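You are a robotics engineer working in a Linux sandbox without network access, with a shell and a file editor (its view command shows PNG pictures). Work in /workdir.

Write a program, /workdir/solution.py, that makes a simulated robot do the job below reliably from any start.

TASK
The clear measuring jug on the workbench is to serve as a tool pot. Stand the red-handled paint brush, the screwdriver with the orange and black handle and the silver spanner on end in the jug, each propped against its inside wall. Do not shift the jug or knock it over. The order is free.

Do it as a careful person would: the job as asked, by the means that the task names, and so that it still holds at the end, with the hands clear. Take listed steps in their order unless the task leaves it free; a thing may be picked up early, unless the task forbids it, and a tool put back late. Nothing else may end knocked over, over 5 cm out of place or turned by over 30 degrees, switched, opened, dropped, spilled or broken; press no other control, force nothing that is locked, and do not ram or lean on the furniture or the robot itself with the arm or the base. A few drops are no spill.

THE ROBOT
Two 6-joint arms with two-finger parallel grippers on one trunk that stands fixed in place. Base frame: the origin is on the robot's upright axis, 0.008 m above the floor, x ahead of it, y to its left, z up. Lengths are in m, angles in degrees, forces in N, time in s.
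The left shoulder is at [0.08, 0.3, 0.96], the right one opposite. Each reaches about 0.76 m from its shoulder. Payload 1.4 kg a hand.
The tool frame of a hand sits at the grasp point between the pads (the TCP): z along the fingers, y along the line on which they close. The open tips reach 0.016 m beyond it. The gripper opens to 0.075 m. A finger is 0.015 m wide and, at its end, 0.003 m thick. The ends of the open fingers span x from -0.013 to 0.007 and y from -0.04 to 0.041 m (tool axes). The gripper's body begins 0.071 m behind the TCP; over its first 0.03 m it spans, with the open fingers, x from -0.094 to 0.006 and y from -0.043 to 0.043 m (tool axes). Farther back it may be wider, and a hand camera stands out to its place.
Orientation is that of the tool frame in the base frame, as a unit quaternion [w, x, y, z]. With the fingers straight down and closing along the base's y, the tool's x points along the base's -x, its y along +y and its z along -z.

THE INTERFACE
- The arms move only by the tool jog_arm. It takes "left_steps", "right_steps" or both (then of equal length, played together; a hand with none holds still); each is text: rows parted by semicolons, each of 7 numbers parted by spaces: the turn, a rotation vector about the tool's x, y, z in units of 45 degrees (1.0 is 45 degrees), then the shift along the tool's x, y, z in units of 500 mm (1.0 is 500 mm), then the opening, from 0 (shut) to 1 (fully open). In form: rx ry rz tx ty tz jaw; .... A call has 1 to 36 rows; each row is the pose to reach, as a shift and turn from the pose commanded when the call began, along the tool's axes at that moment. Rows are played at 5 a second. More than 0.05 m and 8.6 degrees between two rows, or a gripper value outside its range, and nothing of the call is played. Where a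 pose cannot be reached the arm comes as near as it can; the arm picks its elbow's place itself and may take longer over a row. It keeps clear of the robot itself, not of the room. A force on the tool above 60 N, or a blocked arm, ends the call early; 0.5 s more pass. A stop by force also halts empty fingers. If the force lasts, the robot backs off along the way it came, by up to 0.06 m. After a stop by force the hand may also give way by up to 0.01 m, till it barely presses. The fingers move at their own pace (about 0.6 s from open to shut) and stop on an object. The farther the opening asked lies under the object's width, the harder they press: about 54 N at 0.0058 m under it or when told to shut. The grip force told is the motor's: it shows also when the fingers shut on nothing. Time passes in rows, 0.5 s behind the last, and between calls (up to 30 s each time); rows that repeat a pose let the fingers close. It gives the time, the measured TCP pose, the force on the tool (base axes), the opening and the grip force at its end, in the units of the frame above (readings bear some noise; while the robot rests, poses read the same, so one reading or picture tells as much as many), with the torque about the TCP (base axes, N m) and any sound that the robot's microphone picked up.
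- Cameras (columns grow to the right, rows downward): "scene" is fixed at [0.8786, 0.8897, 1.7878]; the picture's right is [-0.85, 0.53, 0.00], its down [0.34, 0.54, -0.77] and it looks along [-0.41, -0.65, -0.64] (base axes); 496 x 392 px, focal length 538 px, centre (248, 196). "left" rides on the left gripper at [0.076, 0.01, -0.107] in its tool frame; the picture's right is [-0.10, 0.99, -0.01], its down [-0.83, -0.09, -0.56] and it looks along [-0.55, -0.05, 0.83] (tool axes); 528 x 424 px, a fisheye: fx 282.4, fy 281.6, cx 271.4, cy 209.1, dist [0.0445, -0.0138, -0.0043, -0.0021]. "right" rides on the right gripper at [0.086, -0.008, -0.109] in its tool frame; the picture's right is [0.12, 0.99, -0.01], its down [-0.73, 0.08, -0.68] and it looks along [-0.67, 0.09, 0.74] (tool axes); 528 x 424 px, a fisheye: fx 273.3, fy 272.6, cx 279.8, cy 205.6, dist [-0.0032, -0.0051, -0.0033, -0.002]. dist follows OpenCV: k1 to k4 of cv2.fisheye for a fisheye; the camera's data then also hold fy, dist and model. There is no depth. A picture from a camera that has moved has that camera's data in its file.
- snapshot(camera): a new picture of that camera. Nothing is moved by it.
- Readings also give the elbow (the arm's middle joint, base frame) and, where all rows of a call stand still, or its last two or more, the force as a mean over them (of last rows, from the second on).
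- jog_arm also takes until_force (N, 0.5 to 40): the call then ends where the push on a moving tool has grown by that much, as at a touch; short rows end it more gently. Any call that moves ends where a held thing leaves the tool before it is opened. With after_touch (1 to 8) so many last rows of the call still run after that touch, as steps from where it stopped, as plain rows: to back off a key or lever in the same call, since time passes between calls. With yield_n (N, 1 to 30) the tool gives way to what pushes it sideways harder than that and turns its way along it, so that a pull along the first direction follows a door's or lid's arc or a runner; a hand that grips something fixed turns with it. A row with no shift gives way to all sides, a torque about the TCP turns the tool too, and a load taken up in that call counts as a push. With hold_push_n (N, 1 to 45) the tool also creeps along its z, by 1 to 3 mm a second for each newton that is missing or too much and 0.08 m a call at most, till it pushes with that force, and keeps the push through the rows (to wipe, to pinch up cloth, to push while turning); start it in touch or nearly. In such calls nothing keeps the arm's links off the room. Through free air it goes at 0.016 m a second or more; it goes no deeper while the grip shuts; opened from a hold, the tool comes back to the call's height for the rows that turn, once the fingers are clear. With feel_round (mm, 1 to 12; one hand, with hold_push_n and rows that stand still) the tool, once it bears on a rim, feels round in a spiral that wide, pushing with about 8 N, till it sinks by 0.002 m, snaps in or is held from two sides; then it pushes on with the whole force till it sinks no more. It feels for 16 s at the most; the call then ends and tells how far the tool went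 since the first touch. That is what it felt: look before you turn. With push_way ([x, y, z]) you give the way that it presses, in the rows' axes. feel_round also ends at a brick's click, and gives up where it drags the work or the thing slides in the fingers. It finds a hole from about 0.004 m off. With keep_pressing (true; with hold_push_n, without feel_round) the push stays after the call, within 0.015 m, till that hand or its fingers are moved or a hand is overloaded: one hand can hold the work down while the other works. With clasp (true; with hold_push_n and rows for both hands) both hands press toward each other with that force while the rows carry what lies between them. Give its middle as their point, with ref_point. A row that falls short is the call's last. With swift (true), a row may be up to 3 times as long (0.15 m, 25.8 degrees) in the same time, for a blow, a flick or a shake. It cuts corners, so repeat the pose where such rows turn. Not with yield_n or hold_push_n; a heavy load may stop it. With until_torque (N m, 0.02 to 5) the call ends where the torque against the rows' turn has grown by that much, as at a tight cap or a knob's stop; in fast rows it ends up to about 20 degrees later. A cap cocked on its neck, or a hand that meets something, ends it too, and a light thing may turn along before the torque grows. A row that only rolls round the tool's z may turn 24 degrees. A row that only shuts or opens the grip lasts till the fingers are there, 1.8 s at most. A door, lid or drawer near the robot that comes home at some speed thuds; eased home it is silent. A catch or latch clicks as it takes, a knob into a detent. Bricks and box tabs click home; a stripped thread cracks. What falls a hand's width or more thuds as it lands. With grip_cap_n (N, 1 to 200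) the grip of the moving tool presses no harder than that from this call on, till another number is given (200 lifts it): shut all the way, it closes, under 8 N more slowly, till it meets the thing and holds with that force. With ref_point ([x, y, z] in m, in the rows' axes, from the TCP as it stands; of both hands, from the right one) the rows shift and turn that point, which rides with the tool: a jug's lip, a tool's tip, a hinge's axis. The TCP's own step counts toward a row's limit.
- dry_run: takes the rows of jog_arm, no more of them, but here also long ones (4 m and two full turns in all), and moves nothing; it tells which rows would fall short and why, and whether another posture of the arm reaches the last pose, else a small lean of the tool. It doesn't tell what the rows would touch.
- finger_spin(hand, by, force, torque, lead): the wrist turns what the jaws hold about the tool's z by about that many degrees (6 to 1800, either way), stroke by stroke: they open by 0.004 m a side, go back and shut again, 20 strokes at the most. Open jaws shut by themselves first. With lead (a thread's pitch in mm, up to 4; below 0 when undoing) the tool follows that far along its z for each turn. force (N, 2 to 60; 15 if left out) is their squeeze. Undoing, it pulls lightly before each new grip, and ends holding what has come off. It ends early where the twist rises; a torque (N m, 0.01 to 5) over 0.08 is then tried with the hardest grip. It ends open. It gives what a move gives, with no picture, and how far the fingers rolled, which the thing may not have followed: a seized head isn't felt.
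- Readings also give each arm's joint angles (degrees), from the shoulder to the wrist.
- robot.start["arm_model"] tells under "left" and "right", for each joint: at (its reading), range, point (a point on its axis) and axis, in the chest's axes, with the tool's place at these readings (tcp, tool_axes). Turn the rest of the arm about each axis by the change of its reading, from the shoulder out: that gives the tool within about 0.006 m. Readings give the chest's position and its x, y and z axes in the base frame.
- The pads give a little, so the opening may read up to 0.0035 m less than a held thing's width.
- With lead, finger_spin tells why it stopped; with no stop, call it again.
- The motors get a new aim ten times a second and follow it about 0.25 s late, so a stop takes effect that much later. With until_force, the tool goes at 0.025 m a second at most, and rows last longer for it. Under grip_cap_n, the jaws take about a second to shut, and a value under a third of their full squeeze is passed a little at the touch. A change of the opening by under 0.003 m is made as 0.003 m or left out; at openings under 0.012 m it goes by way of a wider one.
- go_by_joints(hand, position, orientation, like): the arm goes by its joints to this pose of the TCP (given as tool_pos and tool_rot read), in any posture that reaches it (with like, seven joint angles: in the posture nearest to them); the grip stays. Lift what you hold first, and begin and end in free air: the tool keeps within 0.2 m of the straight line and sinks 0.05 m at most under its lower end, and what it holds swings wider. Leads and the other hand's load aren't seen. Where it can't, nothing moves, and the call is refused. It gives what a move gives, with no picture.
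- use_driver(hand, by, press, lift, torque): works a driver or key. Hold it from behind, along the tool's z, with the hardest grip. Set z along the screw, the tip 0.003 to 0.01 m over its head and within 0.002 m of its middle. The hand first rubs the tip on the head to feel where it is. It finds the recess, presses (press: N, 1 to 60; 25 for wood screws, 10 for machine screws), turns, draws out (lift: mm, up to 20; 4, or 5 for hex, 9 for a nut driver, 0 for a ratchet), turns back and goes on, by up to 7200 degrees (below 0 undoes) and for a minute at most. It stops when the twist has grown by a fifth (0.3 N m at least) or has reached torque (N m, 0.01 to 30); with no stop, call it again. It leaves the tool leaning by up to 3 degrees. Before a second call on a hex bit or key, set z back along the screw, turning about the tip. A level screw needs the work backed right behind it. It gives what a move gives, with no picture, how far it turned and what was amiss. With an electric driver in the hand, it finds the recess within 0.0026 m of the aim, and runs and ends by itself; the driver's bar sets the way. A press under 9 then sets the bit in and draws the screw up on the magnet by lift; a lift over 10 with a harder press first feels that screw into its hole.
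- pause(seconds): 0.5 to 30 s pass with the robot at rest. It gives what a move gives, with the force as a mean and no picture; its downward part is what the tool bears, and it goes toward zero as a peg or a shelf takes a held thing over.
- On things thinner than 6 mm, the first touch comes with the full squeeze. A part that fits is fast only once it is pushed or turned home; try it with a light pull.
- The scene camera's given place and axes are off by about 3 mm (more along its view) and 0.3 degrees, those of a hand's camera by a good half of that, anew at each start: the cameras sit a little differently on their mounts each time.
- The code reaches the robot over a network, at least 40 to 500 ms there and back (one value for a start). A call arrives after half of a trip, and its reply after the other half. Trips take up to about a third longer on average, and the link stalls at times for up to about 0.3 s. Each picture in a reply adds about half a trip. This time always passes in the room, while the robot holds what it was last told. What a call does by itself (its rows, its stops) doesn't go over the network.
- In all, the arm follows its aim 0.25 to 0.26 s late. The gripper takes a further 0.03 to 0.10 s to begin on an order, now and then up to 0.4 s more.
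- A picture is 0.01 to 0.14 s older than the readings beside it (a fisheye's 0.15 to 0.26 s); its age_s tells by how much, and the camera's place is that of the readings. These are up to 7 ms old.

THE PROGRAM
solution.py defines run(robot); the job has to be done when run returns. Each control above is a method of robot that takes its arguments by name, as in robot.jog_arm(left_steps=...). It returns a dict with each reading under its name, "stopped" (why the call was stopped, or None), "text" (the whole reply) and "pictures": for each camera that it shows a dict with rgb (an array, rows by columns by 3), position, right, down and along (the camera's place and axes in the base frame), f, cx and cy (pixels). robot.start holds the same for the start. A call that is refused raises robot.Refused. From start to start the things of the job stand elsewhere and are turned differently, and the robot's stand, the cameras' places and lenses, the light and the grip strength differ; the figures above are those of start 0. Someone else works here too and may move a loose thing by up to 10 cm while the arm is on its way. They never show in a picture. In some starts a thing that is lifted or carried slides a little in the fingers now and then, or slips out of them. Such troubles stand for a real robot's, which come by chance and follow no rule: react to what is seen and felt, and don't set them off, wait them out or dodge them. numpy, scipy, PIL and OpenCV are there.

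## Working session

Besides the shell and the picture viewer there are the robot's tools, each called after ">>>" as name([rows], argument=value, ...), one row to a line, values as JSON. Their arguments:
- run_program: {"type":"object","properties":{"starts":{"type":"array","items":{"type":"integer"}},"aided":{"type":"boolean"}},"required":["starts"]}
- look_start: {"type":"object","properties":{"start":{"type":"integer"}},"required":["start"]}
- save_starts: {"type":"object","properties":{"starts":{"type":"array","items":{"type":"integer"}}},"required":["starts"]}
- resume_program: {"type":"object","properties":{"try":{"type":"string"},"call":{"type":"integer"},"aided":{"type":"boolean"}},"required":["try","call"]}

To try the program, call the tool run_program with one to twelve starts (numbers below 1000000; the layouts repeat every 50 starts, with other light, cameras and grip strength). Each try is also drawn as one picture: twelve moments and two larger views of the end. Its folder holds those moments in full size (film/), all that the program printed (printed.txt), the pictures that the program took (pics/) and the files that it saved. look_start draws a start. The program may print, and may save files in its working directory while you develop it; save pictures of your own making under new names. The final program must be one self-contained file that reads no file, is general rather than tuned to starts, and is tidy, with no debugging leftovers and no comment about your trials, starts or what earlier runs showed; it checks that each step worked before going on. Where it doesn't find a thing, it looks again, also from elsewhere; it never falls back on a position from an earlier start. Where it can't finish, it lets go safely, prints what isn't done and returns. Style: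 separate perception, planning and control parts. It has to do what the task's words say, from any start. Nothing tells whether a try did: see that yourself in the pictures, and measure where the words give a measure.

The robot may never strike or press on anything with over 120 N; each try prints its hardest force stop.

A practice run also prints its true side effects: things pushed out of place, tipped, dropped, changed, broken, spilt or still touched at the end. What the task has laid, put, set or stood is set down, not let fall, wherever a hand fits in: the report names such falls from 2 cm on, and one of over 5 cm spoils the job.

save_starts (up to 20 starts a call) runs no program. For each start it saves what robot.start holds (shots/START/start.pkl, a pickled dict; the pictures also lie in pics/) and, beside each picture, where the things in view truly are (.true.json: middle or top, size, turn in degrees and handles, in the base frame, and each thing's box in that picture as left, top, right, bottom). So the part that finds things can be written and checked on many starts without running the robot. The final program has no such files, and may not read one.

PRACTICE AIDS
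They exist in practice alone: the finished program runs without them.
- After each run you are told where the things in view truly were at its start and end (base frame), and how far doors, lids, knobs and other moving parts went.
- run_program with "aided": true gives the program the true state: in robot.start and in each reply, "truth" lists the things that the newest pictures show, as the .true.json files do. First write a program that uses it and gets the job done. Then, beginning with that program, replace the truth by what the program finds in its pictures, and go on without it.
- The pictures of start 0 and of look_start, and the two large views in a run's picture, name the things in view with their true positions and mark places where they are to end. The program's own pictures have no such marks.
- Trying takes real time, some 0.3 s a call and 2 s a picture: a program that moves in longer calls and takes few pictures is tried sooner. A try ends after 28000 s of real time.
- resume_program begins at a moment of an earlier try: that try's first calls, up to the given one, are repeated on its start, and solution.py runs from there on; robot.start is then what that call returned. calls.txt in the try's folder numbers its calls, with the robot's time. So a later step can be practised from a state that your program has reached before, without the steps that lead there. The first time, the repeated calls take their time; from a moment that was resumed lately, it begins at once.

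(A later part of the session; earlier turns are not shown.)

```bash
cd /workdir && cat parts/60_plan.py
```

```text
# =============================================================================
# Planning
# =============================================================================

Take = namedtuple("Take", "grip opening")  # grip: the hand's pose in the tool's frame
Shift = namedtuple("Shift", "grip opening goal")  # lay the tool down elsewhere
Rake = namedtuple("Rake", "grip opening pull")  # draw the tool nearer with the open fingers


class Load(namedtuple("Load", "tool seat")):
    """A held tool and its pose in the hand."""

    @property
    def station(self):
        """The place along the tool where the fingers press on it."""
        return self.seat.local(PADS)[0]

    def fits(self, opening):
        width = 2.0 * self.tool.section(self.station)[0]
        return 0.7 * width - 0.002 < opening < width + 0.009


def lack(values, wanted):
    """Zero where there is enough of a margin, one where none is left, and more beyond."""
    return np.maximum(1.0 - values / wanted, 0.0) ** 2


def grip_pose(tool, station, tilt, squint, flip=0.0):
    """A hand round a lying tool, its lowest fingertip on the bench, in the tool's frame."""
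    R = turn(squint, 0, 0) @ turn(0, 0, flip) @ turn(0, -tilt, 0) @ turn(180.0, 0, 0)
    tips = FINGER_FRONT * np.abs(R[..., 2, 0]) + (tool.section(station)[0] + 0.003) * np.abs(R[..., 2, 1])
    bite = (tips - tool.height) / R[..., 2, 2]
    return Pose(vector(station, 0.0, 0.0), R) @ Pose(vector(0.001, 0.0, bite - FINGER_TIP))


class Scene:
    """What is known of the room."""

    def __init__(self, bench, jug, lying):
        self.bench, self.jug = bench, jug
        self.lying, self.standing = lying, {}  # poses of the tools on the bench and of those in the jug

    def tool_distance(self, points, without=None):
        nearest = np.ones(points.shape[:-1])
        for tool, pose in {**self.lying, **self.standing}.items():
            if tool is not without:
                nearest = np.minimum(nearest, tool.distance(pose, points))
        return nearest

    def distance(self, points, without=None):
        return np.minimum(self.jug.distance(points), self.tool_distance(points, without))


class Planner:
    """Plans the motions of one arm in a scene. All searches minimise sums of lacking margins."""

    HOVER = 0.06
    WORKABLE = 1.0  # the highest cost at which a plan is still taken

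    def __init__(self, calibration, scene):
        self.calibration, self.kinematics, self.scene = calibration, calibration.kinematics, scene
        self.pivot = self.kinematics.points[0]
        self.side = np.sign(self.pivot[1])

    def strain(self, hand):
        slack, spare = self.calibration.margins(hand)
        return lack(slack, 8.0) + lack(spare - 0.002, 0.012)

    def above(self, hand, height):
        """A hand pose raised, and drawn in as far as the arm's reach demands."""
        hand = hand.shifted(height * UP)
        missing = max(0.003 + 0.15 * height - self.calibration.margins(hand)[1], 0.0)
        return self.calibration.attainable(hand.shifted(1.1 * missing * level(azimuth_of(self.pivot - hand.p))))

    def body(self, q, opening):
        """Centres and radii of balls that fill the hand, the wrist and the forearm."""
        k = self.kinematics
        links, balls = k.links(q), hand_balls(opening, self.calibration.mount)
        forearm = k.points[3] + np.array([[0.0], [0.2], [0.4]]) * (k.points[2] - k.points[3])
        centres = [(links[5] @ k.tool).apply(balls[:, :3]), links[3].apply([k.wrist + [0.065, 0.0, 0.0]]),
                   links[2].apply(forearm)]
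        return np.concatenate(centres, -2), np.r_[balls[:, 3], 0.04, 0.045, 0.04, 0.04]

    def hand_cost(self, hand, opening, without, wanted=0.02):
        """Cost of a hand pose down on the bench."""
        centres, radii = self.body(self.kinematics.inverse(hand), opening)
        bench = self.scene.bench
        return (self.strain(hand) + lack(np.min(self.scene.distance(centres, without) - radii, -1), wanted)
                + lack(np.min((centres[..., 2] - radii)[..., radii > 0.01], -1) - bench.height, 0.025)
                + 0.3 * np.minimum(lack(np.min(bench.room(centres) - radii, -1), 0.015), 1.5))

    def bed_cost(self, tool, pose):
        """Cost of leaving a tool lying in a pose."""
        centres, radii, bench = pose.apply(tool.balls[:, :3]), tool.balls[:, 3], self.scene.bench
        return (lack(np.min(self.scene.distance(centres, tool) - radii, -1), 0.03)
                + 0.5 * lack(np.min(bench.room(centres) - radii, -1), 0.025)
                + lack(bench.inside(pose.apply([tool.balance, 0.0, 0.0])) - 0.03, 0.05)
                + 0.3 * lack(bench.inside(centres).min(-1), 0.04))

    def take_cost(self, tool, pose, tilt, squint):
        grip = grip_pose(tool, tool.hold, tilt, squint)
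        return (self.hand_cost(pose @ grip, self.opening_for(tool, tool.hold), tool)
                + 0.3 * ((tilt - 12.0) / 14.0) ** 4 + 0.3 * (squint / tool.squint) ** 4
                + 0.02 * ((tilt - 12.0) / 14.0) ** 2 + 0.02 * (squint / tool.squint) ** 2)

    @staticmethod
    def opening_for(tool, station):
        return 2.0 * tool.section(station)[0] + 0.028

    def plan_take(self, tool):
        """A grasp near the head from which the tool can be stood up."""
        pose = self.scene.lying[tool]
        x, value = climb(lambda x: -self.take_cost(tool, pose, *x.T), [12.0, 0.0], [10.0, tool.squint], 6, 60)
        return -value, Take(grip_pose(tool, tool.hold, *x), self.opening_for(tool, tool.hold))

    def plan_shift(self, tool):
        """A grasp at the waist, and a place to lay the tool where it can then be taken by its head."""
        pose = self.scene.lying[tool]
        yaw, outward = azimuth_of(pose.R[:, 0]), azimuth_of(pose.p - self.pivot)
        opening = self.opening_for(tool, np.linspace(*tool.waist)).max()

        def unpack(x, flip):
            return (grip_pose(tool, np.clip(x[..., 7], *tool.waist), x[..., 0], x[..., 1], flip),
                    tool.lying(x[..., 2], x[..., 3], x[..., 4], self.scene.bench.height))

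        def cost(x, flip):
            grip, goal = unpack(x, flip)
            return (self.hand_cost(pose @ grip, opening, tool) + self.hand_cost(goal @ grip, opening, tool)
                    + self.bed_cost(tool, goal) + 1.5 * self.take_cost(tool, goal, x[:, 5], x[:, 6])
                    + 0.2 * (x[:, 0] / 45.0) ** 4 + 0.1 * (x[:, 1] / tool.squint) ** 4
                    + 2.0 * np.sum((goal.p - pose.p) ** 2, 1) + 0.03 * ((x[:, 7] - tool.balance) / 0.04) ** 2)

        plans = []
        for flip in (0.0, 180.0):
            if abs(wrap(yaw + flip - outward)) > 50.0:
                for heading in (outward - 85.0, outward + 85.0):
                    start = [15.0, 0.0, *(self.pivot + 0.47 * level(outward))[:2], heading, 12.0, 0.0, tool.balance]
                    x, value = climb(lambda x: -cost(x, flip), start, [15, 5, 0.04, 0.05, 20, 6, 4, 0.025], 12, 120)
                    grip, goal = unpack(x, flip)
                    plans.append((-value, Shift(grip, opening, goal)))
        return min(plans, key=lambda plan: plan[0])

    def plan_rake(self, tool):
        """A place behind the tool for both open fingers, or for one, and the pull that brings it toward the arm."""
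        pose, opening = self.scene.lying[tool], 0.07
        away = 90.0 * np.sign(pose.R[:, 1] @ (pose.p - self.pivot))
        inward = -pose.R @ level(away)
        needed = np.clip(np.linalg.norm((pose.p - self.pivot)[:2]) - 0.48, 0.04, 0.2)

        def grip(x, roll):
            tip = [0.0, -np.sign(roll) * (opening / 2 + 0.003), FINGER_TIP] if roll else [FINGER_FRONT, 0.0, FINGER_TIP]
            spot = vector(x[..., 0], np.sign(away) * x[..., 1], -tool.height)
            return Pose(spot, hand_axes(away, x[..., 2], roll)) @ Pose(np.negative(tip))

        def cost(x, roll):
            hand, pull = pose @ grip(x, roll), x[:, 3:] * inward
            return (self.hand_cost(hand, opening, None, 0.008) + lack(x[:, 1], 0.015)
                    + np.max([self.hand_cost(hand.shifted(share * pull), opening, tool)
                              + self.bed_cost(tool, pose.shifted(share * pull)) for share in (0.4, 0.7, 1.0)], 0)
                    + 0.2 * ((x[:, 0] - tool.balance) / (0.004 if roll else 0.02)) ** 2 + 0.15 * bool(roll)
                    + 10.0 * x[:, 1] ** 2 + 0.4 * (x[:, 3] / needed - 1.0) ** 2 + lack(x[:, 3] - 0.02, 0.02))

        plans = []
        for roll in (0.0, -90.0, 90.0):
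            x, value = climb(lambda x: -cost(x, roll), [tool.balance, 0.04, 35.0, needed], [0.005, 0.01, 10.0, 0.03])
            plans.append((-value, Rake(grip(x, roll), opening, (x[3] + 0.008) * inward)))
        return min(plans, key=lambda plan: plan[0])

    def plan_rest(self, load):
        """A free place on the bench to lay a held tool down."""
        tool = load.tool
        grip, opening = grip_pose(tool, load.station, 12.0, 0.0), self.opening_for(tool, load.station)

        def cost(x):
            goal = tool.lying(*x.T, self.scene.bench.height)
            return self.hand_cost(goal @ grip, opening, None) + self.bed_cost(tool, goal)

        starts = [[*(self.pivot + 0.45 * level(0.0))[:2], yaw] for yaw in range(0, 360, 30)]
        x = climb(lambda x: -cost(x), starts, [0.05, 0.06, 20.0])[0]
        return Shift(grip, opening, tool.lying(*x, self.scene.bench.height))

    def plan_stand(self, load):
        """Nine tool poses from above the jug's mouth down to its floor, and four over to its wall."""
        tool, jug, grip = load.tool, self.scene.jug, load.seat.inverse()
        width, thick = tool.section(tool.foot - Jug.HEIGHT)
        held = 2.0 * tool.section(load.station)[0]
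        down, over = np.linspace(0.0, 1.0, 9)[:, None], np.linspace(0.25, 1.0, 4)[:, None]

        def path(x):
            foot, gate, slant = (vector(x[:, k, None], x[:, k + 1, None], z)
                                 for k, z in ((0, Jug.FLOOR), (2, Jug.HEIGHT), (4, 1.0)))
            sector, facing = x[:, 6:7], x[:, 7:8]
            rise = unit((1.0 - down) * unit(slant) + down * unit(gate - foot))
            depth = down * np.linalg.norm(gate - foot, axis=-1, keepdims=True) - (1.0 - down) * 0.045
            bulk = thick + (width - thick) * np.abs(np.sin(np.radians(facing - sector)))[..., None]
            rest = Jug.HEIGHT * UP + (Jug.radius(Jug.HEIGHT) - Jug.WALL - 0.007 - bulk) * level(sector)
            return tool.standing(jug.base + np.hstack([gate - depth * rise, np.repeat(foot, len(over), 1)]),
                                 np.hstack([rise, gate + over * (rest - gate) - foot]), facing)

        def gaps(centres, radii):
            return np.min([jug.distance(centres) - radii, self.scene.tool_distance(centres) - radii], -1)

        def terms(x):
            """What must be met, and what is wished for."""
            poses = path(x)
            hands = poses @ grip
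            wall, neighbours = gaps(poses.apply(tool.balls[:, :3]), tool.balls[:, 3])
            hand_wall, hand_neighbours = np.min(
                [gaps(*self.body(self.kinematics.inverse(hand), opening)).min(-1)
                 for hand, opening in ((hands[:, 6::2], held), (self.withdrawal(hands[:, -1:]), held + 0.02))], 0)
            rise = -poses.R[:, -1, :, 0]
            lean, skew = (np.degrees(np.arcsin(np.sum(rise * level(x[:, 6] + a), 1))) for a in (0.0, 90.0))
            needs = [self.strain(hands).max(1), lack(wall[:, :4].min(1), 0.022), lack(wall[:, :9].min(1), 0.014),
                     lack(wall.min(1), 0.006), lack(hand_wall, 0.016), lack(neighbours.min(1) + 0.005, 0.007),
                     0.5 * lack(hand_neighbours, 0.016)]
            wishes = [0.3 * lack(neighbours[:, :5].min(1), 0.02), 0.3 * lack(neighbours.min(1), 0.012),
                      0.6 * lack(lean - 4.0, 10.0), 0.1 * (skew / 5.0) ** 2, 0.3 * np.sum(x[:, 4:6] ** 2, 1),
                      0.5 * (1.0 - np.cos(np.radians(x[:, 6] - tool.sector))),
                      0.02 * lack(self.side * wrap(180.0 - x[:, 7]), 10.0),
                      0.1 * tool.flat * (np.sin(np.radians(x[:, 7] - x[:, 6])) / 0.4) ** 2]
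            return needs, wishes

        def score(x):
            return -sum(map(sum, terms(x)))

        home, x, value = azimuth_of(self.pivot - jug.base), None, -np.inf
        for sector in tool.sector + np.array([0.0, -45.0, 45.0, -90.0, 90.0, -150.0, 150.0]):
            if value < -0.35:
                side, slant = 0.02 * level(sector)[:2], 0.1 * level(home)[:2]
                starts = [[*side, *side, *slant, sector, home + swing] for swing in range(-40, 41, 20)]
                fit = climb(score, starts, [0.01, 0.01, 0.01, 0.01, 0.12, 0.12, 15.0, 15.0], 16, 100)
                x, value = max((x, value), fit, key=lambda fit: fit[1])
        note("stand", tool.name, x.round(3), *(np.ravel(t).round(2) for t in terms(x[None])))
        return float(np.max(terms(x[None])[0])), path(x[None])[0]

    @staticmethod
    def withdrawal(hand):
        """Hand poses that draw the open fingers back from a standing tool."""
        back = np.array([0.0, 0.02, 0.04, 0.07])[:, None]
        return (hand @ Pose(-back * UP)).shifted(0.3 * back * UP)

    def plan_view(self, target, wide, azimuth, elevation, distance):
        """A hand pose whose camera looks at a target from about that side, its picture's width along wide."""
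        mount = self.calibration.mount
        free_middle = (np.degrees(np.arctan2(mount.R[0, 2], mount.R[2, 2])) + 10.0) / 2

        def hand(x):
            a, e, d, roll = np.moveaxis(x, -1, 0)
            sight = -unit(level(a) + np.tan(np.radians(e))[..., None] * UP)
            narrow = unit(np.cross(wide, sight))
            R = np.stack([narrow, np.cross(sight, narrow), sight], -1) @ turn(0, 0, roll) @ turn(0, -free_middle, 0)
            return Pose(target - d[..., None] * sight, R) @ Pose(-mount.p)

        def cost(x):
            return (3.0 * self.hand_cost(hand(x), 0.0, None, 0.07) + np.sin(np.radians(x[:, 3])) ** 2
                    + 0.1 * np.sum(((x[:, :3] - [azimuth, elevation, distance]) / [20.0, 10.0, 0.04]) ** 2, 1))

        starts = [[azimuth, elevation, distance, roll] for roll in (0.0, 180.0)]
        return hand(climb(lambda x: -cost(x), starts, [20.0, 10.0, 0.03, 30.0], 7, 80)[0])

    def plan_watch(self, azimuth=138.0, elevation=25.0):
        """A pose at the arm's own side from which its camera sees the jug and the room above it."""
        return self.plan_view(self.scene.jug.mouth + 0.01 * UP, UP, azimuth * self.side, elevation, 0.33)

    def plan_route(self, start, goal, opening, load, other):
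        """The least room along a way through the air, and its hand poses; other holds the balls of the other arm."""
        shares = np.linspace(0.0, 1.0, 25)[:, None]
        q0, q1 = self.kinematics.inverse(start), self.kinematics.inverse(goal)
        bench, (others, other_radii) = self.scene.bench, (part[other[1] >= 0.02] for part in other)
        others, other_radii = np.vstack([others, other[0][:1]]), np.r_[other_radii + 0.02, 0.04]
        farthest = max(np.linalg.norm((pose.p - self.pivot)[:2]) for pose in (start, goal))

        def joints(x):
            return (q0 + shares * (q1 - q0) + np.sin(np.pi * shares) * x[..., None, :6]
                    + np.sin(2 * np.pi * shares) * x[..., None, 6:])

        def terms(x):
            q = joints(x)[:, :-1]
            hands, (centres, radii), astray = self.kinematics.forward(q), self.body(q, opening), 0.0
            if load:
                carried = (hands @ load.seat).apply(load.tool.balls[::-2, :3])
                centres, radii = np.concatenate([centres, carried], -2), np.r_[radii, load.tool.balls[::-2, 3]]
                astray = 0.1 * lack(bench.inside(carried.mean(-2)), 0.07)
            apart = np.linalg.norm(centres[..., ::4, None, :] - others, axis=-1) - other_radii
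            fixed = np.min([self.scene.distance(centres), centres[..., 2] - bench.height - 0.01,
                            bench.room(centres) + 0.01, np.max(centres[..., ::2] - ARM_PLATE, -1)], 0)
            slack, spare = self.calibration.margins(hands)
            room = np.min([np.min(fixed - radii, -1), apart.min((-1, -2)), 0.008 * slack, 8.0 * spare], 0)
            leaving = ramp(np.linalg.norm(hands.p - start.p, axis=-1), 0.06, 0.01)
            room += leaving * np.maximum(0.012 - room[:, :1], 0.0)
            beyond = np.linalg.norm((hands.p - self.pivot)[..., :2], axis=-1) - farthest
            return room[:, 1:].min(1), np.mean(lack(room, 0.05) + astray + lack(0.04 - beyond, 0.04), 1)

        def cost(x):
            least, crowding = terms(x)
            return 3.0 * lack(least, 0.025) + crowding + 0.1 * np.sum((x / 30.0) ** 2, 1)

        x = np.zeros(12)
        if cost(x[None])[0] > 0.03:
            x = climb(lambda x: -cost(x), x, np.repeat([12.0, 5.0], 6), 12, 50)[0]
        note("route", x.round(), terms(x[None]))
        return float(terms(x[None])[0][0]), self.kinematics.forward(joints(x)[1:])
```

```bash
cd /workdir && cat parts/70_control.py
```

```text
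# =============================================================================
# Control: the arms
# =============================================================================

class Setback(Exception):
    """A step did not work."""


class Arm:
    """Moves one arm through true poses, keeps track of what it was told, and takes its camera's pictures."""

    BRISK, STEADY, GENTLE = (0.04, 7.5), (0.022, 5.0), (0.008, 2.0)  # the longest shift and turn in one row

    def __init__(self, robot, side):
        start = robot.start
        self.robot, self.side = robot, side
        self._read(start)
        self.aim, self.jaw = self.reading, self.opening
        chest = Pose(start["chest position"], np.transpose(start["chest axes"]))
        self.kinematics = Kinematics(start["arm_model"][side], chest)
        mount = self.reading.inverse() @ camera_pose(start["pictures"][side])
        self.calibration = Calibration(self.kinematics, self.reading, mount)
        self.wood = np.zeros(3, np.float32)

    def _read(self, reply):
        w, *xyz = reply[f"{self.side}_tool_rot"]
        self.reading = Pose(reply[f"{self.side}_tool_pos"], Rotation.from_quat([*xyz, w]).as_matrix())
        self.opening = reply[f"{self.side}_grip_width"]

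    @property
    def pose(self):
        return self.calibration.true_pose(self.reading)

    def look(self):
        view = View(self.robot.snapshot(camera=self.side)["pictures"][self.side], self.calibration, self.opening)
        view.colour -= self.wood
        return view

    def _play(self, aims, **options):
        for first in range(0, len(aims), 36):
            batch = aims[first:first + 36]
            steps = [self.aim.inverse() @ aim for aim in batch]
            jaw = np.clip(self.jaw / FULL_OPENING, 0.0, 1.0)
            rows = [" ".join(f"{v:.6f}" for v in (*rotvec_of(step.R) / 45.0, *step.p / 0.5, jaw)) for step in steps]
            try:
                reply = self.robot.jog_arm(**{f"{self.side}_steps": ";".join(rows)}, **options)
            except self.robot.Refused as refusal:
                raise Setback(f"a move was refused ({refusal})") from None
            self._read(reply)
            note(self.side, len(batch), self.pose.p, "lag", (1000 * (batch[-1].p - self.reading.p)).round(1), "F", reply[self.side + "_ft_force"], "w", self.opening, reply["stopped"] or "", *[v for k, v in reply.items() if "reach" in k or "sound" in k])
            self.aim = batch[-1]
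            if reply["stopped"] or any("out of reach" in key for key in reply):
                self._stay(reply)
                raise Setback(f"the {self.side} arm was stopped ({reply['stopped'] or 'out of reach'})")

    def _stay(self, reply):
        """Make the present pose the commanded one, after a move that ended early."""
        self.aim = self.reading
        with suppress(self.robot.Refused):
            self._read(self.robot.go_by_joints(
                hand=self.side, position=reply[f"{self.side}_tool_pos"], orientation=reply[f"{self.side}_tool_rot"],
                like=reply[f"{self.side}_joint angles"]))

    def follow(self, poses, pace, **options):
        """Go through poses at an even pace."""
        marks = [self.aim] + [self.calibration.reading_for(self.calibration.attainable(pose)) for pose in poses]
        rows = np.cumsum([0.0] + [np.max(a.gap(b) / pace) + 1e-6 for a, b in zip(marks, marks[1:])])
        places = np.interp(np.linspace(0.0, rows[-1], int(rows[-1]) + 2)[1:-1], rows, np.arange(len(rows)))
        self._play([marks[int(k)].toward(marks[int(k) + 1], k % 1.0) for k in places] + 2 * marks[-1:], **options)

    def swing(self, goal):
        """Go to a pose with all joints turning evenly."""
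        k = self.kinematics
        self.follow(k.forward(np.linspace(k.inverse(self.pose), k.inverse(goal), 13)[1:]), self.BRISK)

    def settle(self, goal, within=0.002):
        """Add what is missing to the command, since the soft joints come to rest short of it."""
        for _ in range(4):
            if np.all(self.pose.gap(goal) < (within, 400.0 * within)):
                return
            aim, pose = self.calibration.true_pose(self.aim), self.pose
            self.follow([aim.toward(Pose(aim.p + goal.p - pose.p, goal.R @ pose.R.T @ aim.R), 0.85)], self.GENTLE)

    def touch_down(self, goal, lead):
        """Sink in small steps till the hand stops following and the command lies at least lead below it."""
        self.settle(goal.shifted(0.010 * UP))
        heights = []
        for step in [0.005] + 14 * [0.003]:
            self._play([self.aim.shifted(-step * UP)])
            heights.append(self.pose.p[2])
            if len(heights) > 3 and heights[-3] - heights[-1] < 0.0015 and self.reading.p[2] - self.aim.p[2] > lead:
                self._play([self.aim.shifted(0.003 * UP)])
                break
            if heights[-1] < goal.p[2] - 0.014:
                break
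        note("touch", (1000 * (np.array(heights) - goal.p[2])).round(1), "off", (1000 * goal.local(self.pose.p)).round(1))

    def set_jaw(self, opening):
        self.jaw = opening
        self._play(3 * [self.aim])
```

```bash
cd /workdir && cat parts/80_job.py
```

```text
# =============================================================================
# Control: the job
# =============================================================================

class Job:
    # Stances for looking round: inward swivel, reach, height over the shoulder, tilt, roll and extra inward turn.
    HOME = (0, 0.28, 0.10, 16, 0, 0)
    BENCH_STANCES = [(12, 0.40, 0.13, 28, -85, 0), (0, 0.46, 0.10, 30, 0, 0), (-8, 0.37, 0.11, 20, 80, 0),
                     (8, 0.50, 0.15, 42, 100, 0), (12, 0.42, 0.14, 55, 15, 35)]
    MIDDLE_STANCES = [(20, 0.52, 0.24, 100, 0, 25), (35, 0.50, 0.24, 95, 0, -25), (33, 0.48, 0.20, 62, 0, -33),
                      (40, 0.38, 0.14, 33, 0, -40), (25, 0.36, 0.12, 22, 0, 0)]
    LYING_SCORE, CLOSE_SCORE, HELD_SCORE, STANDING_SCORE, JUG_SCORE = 0.38, 0.28, 0.2, 0.25, 0.3
    SHUT = 0.003
    TRIES = 4

    def __init__(self, robot):
        self.arms = [Arm(robot, side) for side in ("left", "right")]
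        self.scene = None
        self.planners, self.loads = {}, {}
        self.last_beds = {}  # where the tools lay that have left their places on the bench
        self.done = set()

    def other(self, arm):
        return self.arms[arm is self.arms[0]]

    def by_nearness(self, place):
        return sorted(self.arms, key=lambda arm: np.linalg.norm(place - self.planners[arm].pivot))

    # ---- moving about

    @staticmethod
    def stance(arm, swivel, reach, height, tilt, roll, inward):
        pivot, shoulder = arm.kinematics.points[:2]
        side = np.sign(pivot[1])
        place = [*pivot[:2], shoulder[2] + height] + reach * level(-side * swivel)
        return Pose(place, hand_axes(-side * (swivel + inward), tilt, side * roll))

    def travel(self, arm, goal):
        if np.all(arm.pose.gap(goal) < (0.015, 2.5)) and abs(arm.jaw - arm.opening) < 0.005:
            return
        other, load = self.other(arm), self.loads.get(arm)
        balls = self.planners[other].body(other.kinematics.inverse(other.pose), other.opening)
        room, route = self.planners[arm].plan_route(arm.pose, goal, max(arm.jaw, arm.opening), load, balls)
        if room < 0.002:
            raise Setback("there is no clear way for the arm")
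        arm.follow(route, arm.STEADY if load else arm.BRISK)

    def lift(self, arm):
        arm.follow([self.planners[arm].above(arm.pose, height) for height in (0.025, Planner.HOVER)], arm.GENTLE)

    def look_from(self, arm, pose):
        arm.jaw = self.SHUT
        self.travel(arm, pose)
        return arm.look()

    def step_aside(self, arm):
        """Take the arm to where it is out of the way and sees the jug."""
        arm.jaw = self.SHUT
        self.travel(arm, self.planners[arm].plan_watch())

    def watch(self, arm):
        self.step_aside(arm)
        return arm.look()

    # ---- finding things

    def survey(self):
        for arm in self.arms:
            arm.follow([arm.pose.shifted(max(arm.kinematics.points[1, 2] + 0.01 - arm.pose.p[2], 0.0) * UP)], arm.BRISK)
            arm.jaw = self.SHUT
            arm.swing(self.stance(arm, *self.HOME))
        views = []
        for change in (np.zeros(6), (3, -0.02, 0.02, 8, -15, -8)):
            for arm in self.arms:
                for stance in (*self.BENCH_STANCES, *self.MIDDLE_STANCES, self.HOME):
                    arm.swing(self.stance(arm, *np.add(stance, change)))
                    views.append(arm.look())
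            self.scene = self.read_scene(views)
            if self.scene:
                self.planners = {arm: Planner(arm.calibration, self.scene) for arm in self.arms}
                return
        raise Setback("the bench or the jug was not found")

    def read_scene(self, views):
        height = calibrate(views, [arm.calibration for arm in self.arms])
        if height is None:
            return None
        for arm in self.arms:
            own = [view for view in views if view.calibration is arm.calibration]
            wood = wood_colour(own, height)
            arm.wood += wood
            for view in own:
                view.colour -= wood
        keep("cal", height, [arm.calibration.values for arm in self.arms], [arm.wood for arm in self.arms])
        base, value = find_jug(views, height)
        keep("jug", base)
        if value < self.JUG_SCORE:
            return None
        fits = {tool: find_lying(tool, views, height) for tool in TOOLS}
        lying = {tool: pose for tool, (pose, value) in fits.items() if value > self.LYING_SCORE}

        def known(points):
            return np.min([np.linalg.norm(points - base, axis=-1) - 0.08]
                          + [tool.distance(pose, points) - tool.height - 0.012 for tool, pose in lying.items()], 0)

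        return Scene(Bench(views, height, known), Jug(base, find_handle(base, views)), lying)

    def spot(self, tool, views, expected=None):
        """Note where these views show the tool lying; false where they do not."""
        pose, value = find_lying(tool, views, self.scene.bench.height, expected)
        if value < self.LYING_SCORE:
            return False
        self.scene.standing.pop(tool, None)
        self.scene.lying[tool] = pose
        return True

    def inspect(self, tool, views):
        """Note how these views show the tool standing in the jug; false where they do not."""
        pose, value = find_standing(tool, self.scene.jug, views, self.scene.standing.get(tool))
        if value < self.STANDING_SCORE:
            return False
        self.scene.standing[tool] = pose
        self.done.add(tool)
        return True

    def look_over(self, place):
        """Two pictures of a part of the bench."""
        arm = self.by_nearness(place)[0]
        planner = self.planners[arm]
        inward = azimuth_of(planner.pivot - place)
        return [self.look_from(arm, planner.plan_view(spot, level(inward + 90.0), inward, 65.0, 0.33))
                for spot in place + [[-0.05], [0.05]] * level(inward)]

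    def search(self, tool):
        """Find a tool again: near its last place, else anywhere on the bench or in the jug."""
        bed = self.last_beds.pop(tool, None)
        if bed and self.spot(tool, self.look_over(bed.p), bed):
            return
        views = []
        for arm in self.arms:
            self.step_aside(self.other(arm))
            for swivel in (-25.0, 0.0, 25.0):
                place = self.planners[arm].pivot * [1.0, 1.0, 0.0] + self.scene.bench.height * UP + 0.48 * level(swivel)
                with suppress(Setback):
                    views += self.look_over(place)
        if not (views and self.spot(tool, views)) and not self.inspect(tool, [self.watch(arm) for arm in self.arms]):
            raise Setback("it was not found")

    def check_jug(self, view):
        """Whether a view shows the jug in its place."""
        jug = self.scene.jug
        base, value = find_jug([view], self.scene.bench.height, jug.base)
        note("jug moved", (1000 * (base - jug.base)).round(1), round(value, 2))
        return value > self.JUG_SCORE and np.linalg.norm(base - jug.base) < 0.014

    def follow_jug(self, arm):
        """See that the jug is in its place, or find it anew from several sides. Gives the arm's last view of it."""
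        view = self.watch(arm)
        if self.check_jug(view):
            return view
        planner, old = self.planners[arm], self.scene.jug.base
        views = [view] + [self.look_from(arm, planner.plan_watch(azimuth, 45.0)) for azimuth in (115.0, 150.0)]
        base, value = find_jug(views, self.scene.bench.height, old)
        if value < self.JUG_SCORE:
            raise Setback("the jug was not found")
        self.scene.jug = Jug(base, find_handle(base, views))
        self.scene.standing = {tool: pose.shifted(base - old) for tool, pose in self.scene.standing.items()}
        return self.watch(arm)

    # ---- on the bench

    def choose(self, tool):
        """The arm and the plan for the next step with a lying tool."""
        best, choice = np.inf, None
        for detour, method in ((0.0, Planner.plan_take), (0.35, Planner.plan_shift), (0.8, Planner.plan_rake)):
            for arm in self.by_nearness(self.scene.lying[tool].p):
                if best > detour + 0.05:
                    cost, plan = method(self.planners[arm], tool)
                    note("plan", arm.side, type(plan).__name__, round(cost, 2))
                    if cost < Planner.WORKABLE and cost + detour < best:
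                        best, choice = cost + detour, (arm, plan)
        if not choice:
            raise Setback("no hand can get at it")
        return choice

    def sight(self, arm, tool, least):
        """Refine a lying tool's pose in the picture of the hand over it; false where it has left that place."""
        known = self.scene.lying[tool]
        pose, value = sharpen(tool, known, [arm.look()], 0.008, 0.005)
        note("sight", tool.name, round(value, 2), (1000 * known.local(pose.p)[:2]).round(1), pose.gap(known)[1].round(1))
        keep("fit", tool.name, pose.p, pose.R, value, [arm.call])
        if value > least:
            self.scene.lying[tool] = pose
        return value > least

    def approach(self, arm, tool, plan):
        """Bring the open fingers down to the tool, looking at it on the way; false where it has moved."""
        planner, lying = self.planners[arm], self.scene.lying
        arm.jaw = plan.opening
        self.travel(arm, planner.above(lying[tool] @ plan.grip, Planner.HOVER))
        if not self.sight(arm, tool, self.LYING_SCORE):
            return False
        arm.follow([planner.above(lying[tool] @ plan.grip, 2.0 * tool.height + 0.012)], arm.GENTLE)
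        if not isinstance(plan, Rake) and not self.sight(arm, tool, self.CLOSE_SCORE):
            return False
        self.lower(arm, lying[tool] @ plan.grip)
        return isinstance(plan, Rake) or self.sight(arm, tool, self.CLOSE_SCORE)

    def lower(self, arm, goal):
        heights = np.linspace(arm.pose.p[2] - goal.p[2], 0.012, 3)[1:]
        arm.follow([self.planners[arm].above(goal, height) for height in heights], arm.GENTLE)
        arm.touch_down(goal, -0.003 if arm in self.loads else 0.008)

    def leave(self, arm, tool):
        """Raise the hand from a tool that is no longer where it was last seen."""
        self.last_beds[tool] = self.scene.lying.pop(tool)
        if arm.pose.p[2] < self.scene.bench.height + Planner.HOVER:
            self.lift(arm)

    def check_grip(self, arm):
        if not self.loads[arm].fits(arm.opening):
            raise Setback("it does not sit between the fingers")

    def pick_up(self, arm, tool, plan):
        arm.set_jaw(0.0)
        along = self.scene.lying[tool].local(arm.pose.p)[0] - plan.grip.p[0]
        load = Load(tool, plan.grip.shifted([along, 0.0, 0.0]).inverse())
        if not load.fits(arm.opening):
            arm.set_jaw(plan.opening)
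            raise Setback("the fingers missed it")
        self.loads[arm] = load
        self.leave(arm, tool)
        self.check_grip(arm)

    def lay_down(self, arm, plan):
        (tool, seat), goal = self.loads[arm], plan.goal @ plan.grip
        droop = max(plan.goal.p[2] - tool.foot_at(goal @ seat)[2], 0.0)
        self.travel(arm, self.planners[arm].above(goal, Planner.HOVER + droop))
        self.lower(arm, goal)
        del self.loads[arm]
        self.scene.lying[tool] = plan.goal
        arm.set_jaw(plan.opening)
        self.lift(arm)

    def rake(self, arm, tool, plan):
        end = arm.pose.shifted(plan.pull + 0.001 * UP)
        arm.follow([end, end.shifted(-0.012 * unit(plan.pull))], arm.GENTLE)
        self.scene.lying[tool] = self.scene.lying[tool].shifted(plan.pull)
        self.leave(arm, tool)

    def fetch(self, tool):
        """Get the tool into a hand by its head, first bringing it to where that can be done. Gives the arm."""
        for _ in range(8):
            if tool not in self.scene.lying:
                self.search(tool)
                if tool in self.done:
                    return None
            self.follow_jug(self.by_nearness(self.scene.lying[tool].p)[1])
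            arm, plan = self.choose(tool)
            self.step_aside(self.other(arm))
            if not self.approach(arm, tool, plan):
                self.leave(arm, tool)
            elif isinstance(plan, Rake):
                self.rake(arm, tool, plan)
            else:
                self.pick_up(arm, tool, plan)
                if isinstance(plan, Take):
                    return arm
                self.lay_down(arm, plan)
        raise Setback("it could not be taken up")

    # ---- at the jug

    def measure_load(self, arm, backdrop):
        """See how the tool sits in the hand. Gives how far that moves its foot, or None where it does not show."""
        self.check_grip(arm)
        (tool, seat), side_view = self.loads[arm], self.other(arm).look()
        if not self.check_jug(side_view):
            raise Setback("the jug is not in its place")
        found, value = find_held(tool, seat, arm.look(), side_view.keep_changes(backdrop))
        if value < self.HELD_SCORE:
            return None
        self.loads[arm] = Load(tool, found)
        return np.linalg.norm(tool.foot_at(found) - tool.foot_at(seat))

    def line_up(self, arm, backdrop):
        """Bring the tool's foot over the jug's mouth. Gives the tool's way in."""
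        for _ in range(4):
            cost, path = self.planners[arm].plan_stand(self.loads[arm])
            if cost > Planner.WORKABLE:
                raise Setback("there is no way into the jug as it is held")
            self.travel(arm, path[0] @ self.loads[arm].seat.inverse())
            change = self.measure_load(arm, backdrop)
            if change is None:
                raise Setback("it does not show in the hand")
            if change < 0.012:
                break
        return path

    def insert(self, arm, path, backdrop):
        """Lower the tool in stages and lean it over; after a setback, draw it out the way it came."""
        try:
            for stage in (path[:2], path[2:5], path[5:8]):
                hands = stage @ self.loads[arm].seat.inverse()
                arm.follow(hands, arm.GENTLE)
                arm.settle(hands[-1], 0.003)
                self.measure_load(arm, backdrop)
            hands = path[8:] @ self.loads[arm].seat.inverse()
            arm.follow(hands.shifted(0.012 * UP), arm.GENTLE)
            arm.touch_down(hands[-1], -0.005)
        except Setback:
            hands = path[-2::-1] @ self.loads[arm].seat.inverse()
            arm.follow([hand for hand in hands[:-1] if hand.p[2] > arm.pose.p[2]] + [hands[-1]], arm.GENTLE)
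            raise

    def stand(self, arm):
        backdrop = self.follow_jug(self.other(arm))
        self.insert(arm, self.line_up(arm, backdrop), backdrop)
        tool, seat = self.loads.pop(arm)
        self.scene.standing[tool] = arm.pose @ seat
        keep("release", tool.name, (arm.pose @ seat).p, (arm.pose @ seat).R)
        arm.set_jaw(arm.opening + 0.02)
        arm.follow(Planner.withdrawal(arm.pose)[1:], arm.GENTLE)
        views = [self.watch(arm), self.other(arm).look()]
        for each in self.scene.standing:
            self.inspect(each, views)
        if tool not in self.done and not self.inspect(tool, [views[1].keep_changes(backdrop)]):
            raise Setback("it does not show in the jug")

    # ---- the whole job

    def recover(self, arm):
        """After a setback, get the hand empty and into free air."""
        for _ in range(3):
            if arm in self.loads and arm.opening < self.SHUT:
                del self.loads[arm]
            with suppress(Setback):
                if arm.pose.p[2] < self.scene.bench.height + 0.05:
                    self.lift(arm)
                if arm in self.loads:
                    self.lay_down(arm, self.planners[arm].plan_rest(self.loads[arm]))
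                return
        with suppress(Setback):
            lowest = arm.pose.shifted((self.scene.bench.height + 0.02 - arm.pose.p[2]) * UP)
            arm.follow([lowest], arm.GENTLE, until_force=12.0)
        arm.set_jaw(arm.opening + 0.02)
        raise Setback(f"the {arm.side} arm has no clear way")

    def run(self):
        self.survey()
        tries = dict.fromkeys(TOOLS, 0)
        while waiting := [tool for tool in TOOLS if tool not in self.done and tries[tool] < self.TRIES]:
            tool = min(waiting, key=lambda tool: tries[tool] // 3)
            tries[tool] += 1
            try:
                if arm := self.fetch(tool):
                    self.stand(arm)
            except Setback as setback:
                print(f"{tool.name}: {setback}")
                note("SETBACK", tool.name, setback)
                for arm in self.arms:
                    self.recover(arm)
        for arm in self.arms:
            self.step_aside(arm)


def run(robot):
    job = Job(robot)
    try:
        job.run()
    except Setback as setback:
        print(f"Stopped: {setback}")
    missing = [tool.name for tool in TOOLS if tool not in job.done]
    print(f"Not standing in the jug: {', '.join(missing)}" if missing else "All three tools stand in the jug")
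```

```bash
cd /workdir && cat parts/30_view.py parts/50_jug.py
```

```text
# =============================================================================
# Perception: cameras and their calibration
# =============================================================================

class Calibration:
    """Joint offsets, sag and camera mount of one arm: the step from motor readings to true poses."""

    # How far each value may be off: six joints, the camera's turn and place, the sag, and the hand's place at rest.
    SPREAD = np.array([1.0, 0.7, 0.7, 2.5, 2.0, 2.5, 0.15, 0.15, 0.15, 1.2, 1.2, 1.2, 0.3, 2.0, 2.0, 2.0])
    SAG = np.array([0.0, 0.8, 0.8, 3.5, 3.5, 0.0])  # degrees that a joint gives for each metre of the gripper's lever

    def __init__(self, kinematics, rest, mount):
        self.kinematics, self.rest, self.given_mount = kinematics, rest, mount
        self.adopt(np.zeros(len(self.SPREAD)))

    def adopt(self, values):
        self.values = values
        self.mount = Pose(self.given_mount.p + 0.001 * values[9:12], turn(*values[6:9]) @ self.given_mount.R)
        self.shift = self.rest.p + 0.001 * values[13:] - self._bent(self.rest).p

    def _offsets(self, q):
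        k = self.kinematics
        links = k.links(q)
        mass = links[-1].apply(k.wrist - 0.05 * UP)
        levers = [np.cross(mass - link.apply(point), link.R @ axis)[..., 2]
                  for link, point, axis in zip(links, k.points, k.axes)]
        return self.values[:6] + self.SAG * (1.0 + self.values[12]) * np.stack(levers, -1)

    def _bent(self, reading):
        q = self.kinematics.inverse(reading)
        return self.kinematics.forward(q + self._offsets(q))

    def true_pose(self, reading):
        return self._bent(reading).shifted(self.shift)

    def reading_for(self, pose):
        q = self.kinematics.inverse(pose.shifted(-self.shift))
        return self.kinematics.forward(q - self._offsets(q - self.values[:6]))

    def margins(self, pose):
        """How far the joints are from their ends and the arm from full stretch, both truly and as the motors read."""
        k = self.kinematics
        (q, spare), (bent, read_spare) = k.solve(pose), k.solve(pose.shifted(-self.shift))
        both = np.array([q, bent - self.values[:6]])
        return np.minimum(both - k.low, k.high - both).min((0, -1)), np.minimum(spare, read_spare)

    def attainable(self, pose):
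        """A hand pose, leaned outward about its grasp point and drawn in as far as the arm's range demands."""
        outward, leans = pose.p - self.kinematics.points[1], np.arange(0.0, 12.0, 0.1)
        poses = Pose(pose.p, turn(*np.outer(level(azimuth_of(outward) - 90.0), leans)) @ pose.R)
        slack, spare = self.margins(poses)
        best = np.argmax(np.minimum(np.minimum(slack, 1000.0 * spare), 2.0) - 0.5 * leans)
        return poses[best].shifted(min(spare[best] - 0.002, 0.0) * unit(outward))


def camera_pose(picture):
    axes = np.transpose([picture["right"], picture["down"], picture["along"]])
    return Pose(picture["position"], Rotation.from_matrix(axes).as_matrix())


class View:
    """One picture with its lens and pose. Colours are log brightness, log red/green and log green/blue."""

    def __init__(self, picture, calibration=None, opening=FULL_OPENING):
        self.rgb = np.ascontiguousarray(picture["rgb"], np.uint8)
        self.focal = np.array([picture["f"], picture.get("fy", picture["f"])])
        self.centre = np.array([picture["cx"], picture["cy"]]) - 0.5
        self.bend = np.r_[picture["dist"][::-1], 1.0] if picture.get("model") == "fisheye" else None
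        self.pose = camera_pose(picture)
        self.calibration = calibration
        log = np.log(cv2.GaussianBlur(self.rgb.astype(np.float32), (0, 0), 0.7) + 8.0)
        self.colour = np.dstack([log.mean(2), log[..., 0] - log[..., 1], log[..., 1] - log[..., 2]])
        self.free = np.ones(self.rgb.shape[:2], np.float32)
        if calibration:
            self.reading = self.pose @ calibration.given_mount.inverse()
            self.relocate()
            self._mask_own_hand(opening)

    def relocate(self):
        """Take over the arm's present calibration."""
        self.hand = self.calibration.true_pose(self.reading)
        self.pose = self.hand @ self.calibration.mount

    def _mask_own_hand(self, opening):
        rows, cols = np.indices(self.free.shape)
        rim = np.hypot(cols - self.centre[0], rows - self.centre[1]) > 0.85 * self.focal[0]
        hidden = cv2.morphologyEx((rim & (self.rgb.max(2) < 12)).astype(np.uint8), cv2.MORPH_OPEN, np.ones((7, 7)))
        solids = [[(x, y, z) for x in (-0.094, FINGER_FRONT) for y in (-0.045, 0.0, 0.045) for z in (-0.064, -0.14)]]
        for side in (-1, 1):
            for pair in zip(FINGER_SECTIONS, FINGER_SECTIONS[1:]):
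                solids.append([(x, side * (opening / 2 + y), z) for z, back, thick in pair
                               for x in (back, FINGER_FRONT) for y in (0.0, thick)])
        for solid in solids:
            cv2.fillConvexPoly(hidden, cv2.convexHull(self.project(self.hand.apply(solid)).astype(np.int32)), 1)
        self.free[cv2.dilate(hidden, cv2.getStructuringElement(cv2.MORPH_ELLIPSE, (17, 17))) > 0] = 0.0

    def project(self, points):
        x, y, z = np.moveaxis(self.pose.local(points), -1, 0)
        if self.bend is None:
            scale = 1.0 / np.maximum(z, 1e-3)
        else:
            radius = np.hypot(x, y) + 1e-9
            angle = np.minimum(np.arctan2(radius, z), 1.4)
            scale = np.where(angle < 1.25, angle * np.polyval(self.bend, angle * angle), 2.0) / radius
        return np.stack([x * scale, y * scale], -1) * self.focal + self.centre

    def rays(self, pixels):
        """Unit rays in the camera's axes."""
        xy = (np.asarray(pixels, float) - self.centre) / self.focal
        radius = np.linalg.norm(xy, axis=-1, keepdims=True) + 1e-9
        if self.bend is None:
            angle = np.arctan(radius)
        else:
            table = np.linspace(0.0, 1.25, 500)
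            angle = np.interp(radius, table * np.polyval(self.bend, table * table), table)
        return np.concatenate([xy * np.sin(angle) / radius, np.cos(angle)], -1)

    def sample(self, image, points):
        """An image's values where points of the room show, and whether they are in free view."""
        return self.read(image, self.project(points))

    def read(self, image, pixels):
        shape = pixels.shape[:-1]
        pixels = pixels.reshape(-1, 2).astype(np.float32)
        count = len(pixels)
        pixels = np.resize(pixels, (-(-count // 256), 256, 2))
        values, seen = (cv2.remap(layer, pixels, None, cv2.INTER_LINEAR) for layer in (image, self.free))
        values = values.reshape(-1, *image.shape[2:])[:count].reshape(shape + image.shape[2:])
        return values, seen.ravel()[:count].reshape(shape) > 0.99

    @cached_property
    def hues(self):
        return hues_of(self.colour)

    @cached_property
    def edges(self):
        """Cosine and sine of twice the direction of the edge at each pixel, scaled by how clear it is."""
        down, right = np.gradient(self.colour * np.float32([1.0, 1.5, 1.5]), axis=(0, 1))
        xx, yy, xy = (cv2.GaussianBlur(np.sum(a * b, 2), (0, 0), 0.5)
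                      for a, b in ((right, right), (down, down), (right, down)))
        power = xx + yy
        scale = 0.5 * power + cv2.GaussianBlur(power, (0, 0), 3.0) + 2.0 * np.median(power)
        return np.dstack([yy - xx, -2.0 * xy]) / scale[..., None]

    def crispness(self, strokes):
        """How well sets of strokes, each given by its two ends in the room, lie on edges of the picture."""
        ends = self.project(strokes)
        edges, seen = self.read(self.edges, ends.mean(-2))
        x, y = np.moveaxis(unit(ends[..., 1, :] - ends[..., 0, :]), -1, 0)
        return np.mean(seen * (edges[..., 0] * (x * x - y * y) + edges[..., 1] * 2.0 * x * y - 0.1), -1)

    def keep_changes(self, earlier):
        """Damp what an earlier picture from the same place already showed."""
        change = self.colour - earlier.colour
        change -= np.median(change[self.free > 0], 0)
        size = np.linalg.norm(cv2.GaussianBlur(change, (0, 0), 0.8) * [1.0, 2.5, 2.5], axis=-1)
        fresh = ramp(size, 0.05, 0.25).astype(np.float32)
        self.hues = self.hues * fresh[..., None]
        self.edges = self.edges * cv2.dilate(fresh, np.ones((5, 5)))[..., None]
        return self

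    @cached_property
    def features(self):
        grey = cv2.cvtColor(self.rgb, cv2.COLOR_RGB2GRAY)
        mask = cv2.erode(self.free.astype(np.uint8), np.ones((9, 9)))
        points, marks = cv2.SIFT_create(1500, contrastThreshold=0.01).detectAndCompute(grey, mask)
        if marks is None:
            return np.zeros((0, 3)), np.zeros((0, 128))
        return self.rays(np.array([point.pt for point in points]) - 0.25), unit(np.sqrt(marks)).astype(np.float32)


def match_views(first, second):
    """Pairs of rays that show the same spot in two views."""
    (rays_a, marks_a), (rays_b, marks_b) = first.features, second.features
    none = np.zeros((0, 3)), np.zeros((0, 3))
    if min(len(rays_a), len(rays_b)) < 12 or np.linalg.norm(first.pose.p - second.pose.p) < 0.03:
        return none
    distance = np.sqrt(np.maximum(2.0 - 2.0 * marks_a @ marks_b.T, 0.0))
    nearest, runner_up = np.partition(distance, 1, axis=1)[:, :2].T
    partner = distance.argmin(1)
    good = (nearest < 0.8 * runner_up) & (distance.argmin(0)[partner] == np.arange(len(partner)))
    a, b = rays_a[good], rays_b[partner[good]]
    if len(a) < 12:
        return none
    fits = cv2.findEssentialMat(a[:, :2] / a[:, 2:], b[:, :2] / b[:, 2:], np.eye(3), cv2.RANSAC, 0.999, 0.007)[1]
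    if fits is None or np.count_nonzero(fits) < 12:
        return none
    return a[fits.ravel() > 0], b[fits.ravel() > 0]


def calibrate(views, calibrations):
    """Fit the arms' calibrations so that the views agree and the bench top is level. Gives the top's height."""
    pairs = [(i, j, *match_views(views[i], views[j])) for i in range(len(views)) for j in range(i)]
    first, second = (np.concatenate([np.full(len(pair[2]), pair[k]) for pair in pairs]) for k in (0, 1))
    rays_a, rays_b = (np.concatenate([pair[k] for pair in pairs]) for k in (2, 3))
    crossing = np.array([views[i].calibration is not views[j].calibration for i, j in zip(first, second)])
    if len(first) < 100:
        return None
    spread = np.concatenate([calibration.SPREAD for calibration in calibrations])
    pixel = 1.0 / views[0].focal[0]
    readings = Pose([view.reading.p for view in views], [view.reading.R for view in views])

    def triangulate(x):
        """Miss of each ray pair in pixels, its meeting point, and pixels per metre of that point's height."""
        p, R = np.empty_like(readings.p), np.empty_like(readings.R)
        for calibration, values in zip(calibrations, x[:-1].reshape(len(calibrations), -1)):
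            calibration.adopt(values)
            own = [view.calibration is calibration for view in views]
            cameras = calibration.true_pose(readings[own]) @ calibration.mount
            p[own], R[own] = cameras.p, cameras.R
        a, b = np.einsum("nij,nj->ni", R[first], rays_a), np.einsum("nij,nj->ni", R[second], rays_b)
        base, normal = p[second] - p[first], np.cross(a, b)
        off_a, off_b = np.cross(base, a), np.cross(base, b)
        miss = np.sum(off_a * b, 1) / np.sqrt(np.sum(off_a ** 2 + off_b ** 2, 1)) / pixel
        sine = np.linalg.norm(normal, axis=1) + 1e-6
        far_a, far_b = np.sum(off_b * normal, 1) / sine ** 2, np.sum(off_a * normal, 1) / sine ** 2
        point = (p[first] + far_a[:, None] * a + p[second] + far_b[:, None] * b) / 2
        gain = sine / (np.hypot(far_a * b[:, 2], far_b * a[:, 2]) + 0.02) / pixel
        return miss, point, gain

    def solve(x, flat, scales):
        def residuals(y):
            miss, point, gain = triangulate(y)
            return np.r_[miss, ((point[:, 2] - 0.001 * y[-1]) * gain)[flat]]

        prior = np.r_[(2.0 / spread) ** 2, 1e-9]
        for scale in scales:
            r = residuals(x)
            J = np.transpose([(residuals(x + step) - r) / 1e-3 for step in 1e-3 * np.eye(len(x))])
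            weight = 1.0 / (1.0 + (r / scale) ** 2) ** 2
            x = x - np.linalg.solve(J.T @ (J * weight[:, None]) + np.diag(prior), J.T @ (weight * r) + prior * x)
        return x

    x = solve(np.zeros(len(spread) + 1), [], (30, 15, 8, 4, 2, 1.5, 1.5))
    for band, scales in ((0.012, (6, 3, 2)), (0.006, (1.5, 1.2, 1.2))):
        miss, point, gain = triangulate(x)
        sharp = (np.abs(miss) < 2.0) & (gain > 100.0) & (point[:, 2] < readings.p[:, 2].min())
        heights = np.sort(point[sharp, 2])
        if len(heights) < 30:
            return None
        crowd = np.searchsorted(heights, heights + 0.003) - np.searchsorted(heights, heights - 0.003)
        x[-1] = 1000.0 * heights[crowd.argmax()]
        x = solve(x, sharp & (np.abs(point[:, 2] - 0.001 * x[-1]) < band), scales)
    shared = np.count_nonzero(crossing & (np.abs(triangulate(x)[0]) < 2.0))
    note("calibrate", len(first), crossing.sum(), shared)
    for view in views:
        view.relocate()
    return 0.001 * x[-1] if shared >= 40 else None


# =============================================================================
# Perception: the jug
# =============================================================================

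def faint(step, limit):
    """Keeps small colour steps, as clear plastic makes them, and fades out the large ones of solid things."""
    return step / limit * np.exp(0.5 - 0.5 * (step / limit) ** 2)


def jug_outline(bases, view):
    """Lines of points on jugs' outlines: the two sides, the foot and the rim."""
    sight = view.pose.p - bases
    graze = np.degrees(np.arccos(np.minimum(Jug.radius(sight[:, 2]) / np.hypot(sight[:, 0], sight[:, 1]), 0.9)))
    along, ones = np.linspace(-1.0, 1.0, 16), np.ones(16)
    heights = np.array([0.07 + 0.062 * along, 0.07 - 0.062 * along, 0.003 * ones, Jug.HEIGHT * ones])[..., None]
    azimuths = azimuth_of(sight)[:, None, None] + graze[:, None, None] * [ones, -ones, 0.9 * along, 2.0 * along]
    return bases[:, None, None] + Jug.radius(heights) * level(azimuths) + heights * UP


def jug_likeness(bases, views, blur=1.0):
    """How well a grey tint with a dark seam and crisp edges fits the outline of jugs at these places."""
    total = count = 0.0
    offsets = 0.0055 * blur * np.array([[-1.0], [0.0], [1.0]]) - 0.0025
    for view in views:
        lines = jug_outline(bases, view)
        outward = unit(np.cross(lines - view.pose.p, np.gradient(lines, axis=2)))
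        colour, seen = view.sample(view.colour, lines[:, :3, :, None] + offsets * outward[:, :3, :, None])
        bright, warmth, seen = colour[..., 0], colour[..., 1:] @ [0.6, 1.4], seen.all(-1)
        tint = faint(warmth[..., 2] - warmth[..., 0], 0.12)
        seam = faint((bright[..., 0] + bright[..., 2]) / 2 - bright[..., 1], 0.20)
        clear = np.exp(-0.5 * ((bright[..., 2] - bright[..., 0]) / 0.3) ** 2)
        edges = view.crispness(np.stack([lines[:, :, :-1], lines[:, :, 1:]], 3)).mean(1)
        total = total + np.mean(seen * clear * (0.25 * tint + 0.35 * seam), (1, 2)) + 0.8 / blur ** 2 * edges
        count = count + seen.mean((1, 2))
    return total / np.maximum(count, 0.4 + 0.2 * len(views))


def find_jug(views, bench, near=None):
    """Where the jug most likely stands, and its likeness there."""
    low, high = ((0.32, -0.42), (0.78, 0.42)) if near is None else (near[:2] - 0.13, near[:2] + 0.13)
    x, y = np.meshgrid(*(np.arange(a, b, 0.007) for a, b in zip(low, high)))
    places = np.c_[x.ravel(), y.ravel()]

    def score(xy, blur=1.0):
        return jug_likeness(np.c_[xy, np.full(len(xy), bench)], views, blur)

    coarse = score(places, 2.0)
    peaks = np.flatnonzero(coarse == ndimage.maximum_filter(coarse.reshape(x.shape), 9).ravel())
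    starts = [*places[peaks[np.argsort(-coarse[peaks])[:4]]]] + ([] if near is None else [near[:2]])
    fits = [climb(score, start, [0.005, 0.005], rounds=6, count=40) for start in starts]
    note("jug", [(np.round(a, 3), round(b, 2)) for a, b in fits])
    place, value = max(fits, key=lambda fit: fit[1])
    return np.r_[place, bench], value


def find_handle(base, views):
    """Azimuth of the jug's handle, or None where no direction stands out."""
    azimuths = np.arange(0.0, 360.0, 2.0)
    points = base + Jug.HANDLE[:, :1] * level(azimuths)[:, None] + Jug.HANDLE[:, 1:] * UP
    total = count = 0.0
    for view in views:
        across = unit(np.cross(np.gradient(points, axis=1), points - view.pose.p))
        colour, seen = view.sample(view.colour, np.stack([points - 0.014 * across, points, points + 0.014 * across]))
        warmth, seen = colour[..., 1:].sum(-1), seen.all(0)
        strip = faint(warmth[0] - warmth[1], 0.08) + faint(warmth[2] - warmth[1], 0.08)
        total, count = total + np.sum(seen * strip, 1) / 2, count + seen.sum(1)
    value = total / np.maximum(count, 30)
    best = azimuths[value.argmax()]
    lead = value.max() - value[np.abs(wrap(azimuths - best)) > 20.0].max()
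    note("handle", best, value.max(), lead)
    return best if lead > 0.1 else None
```

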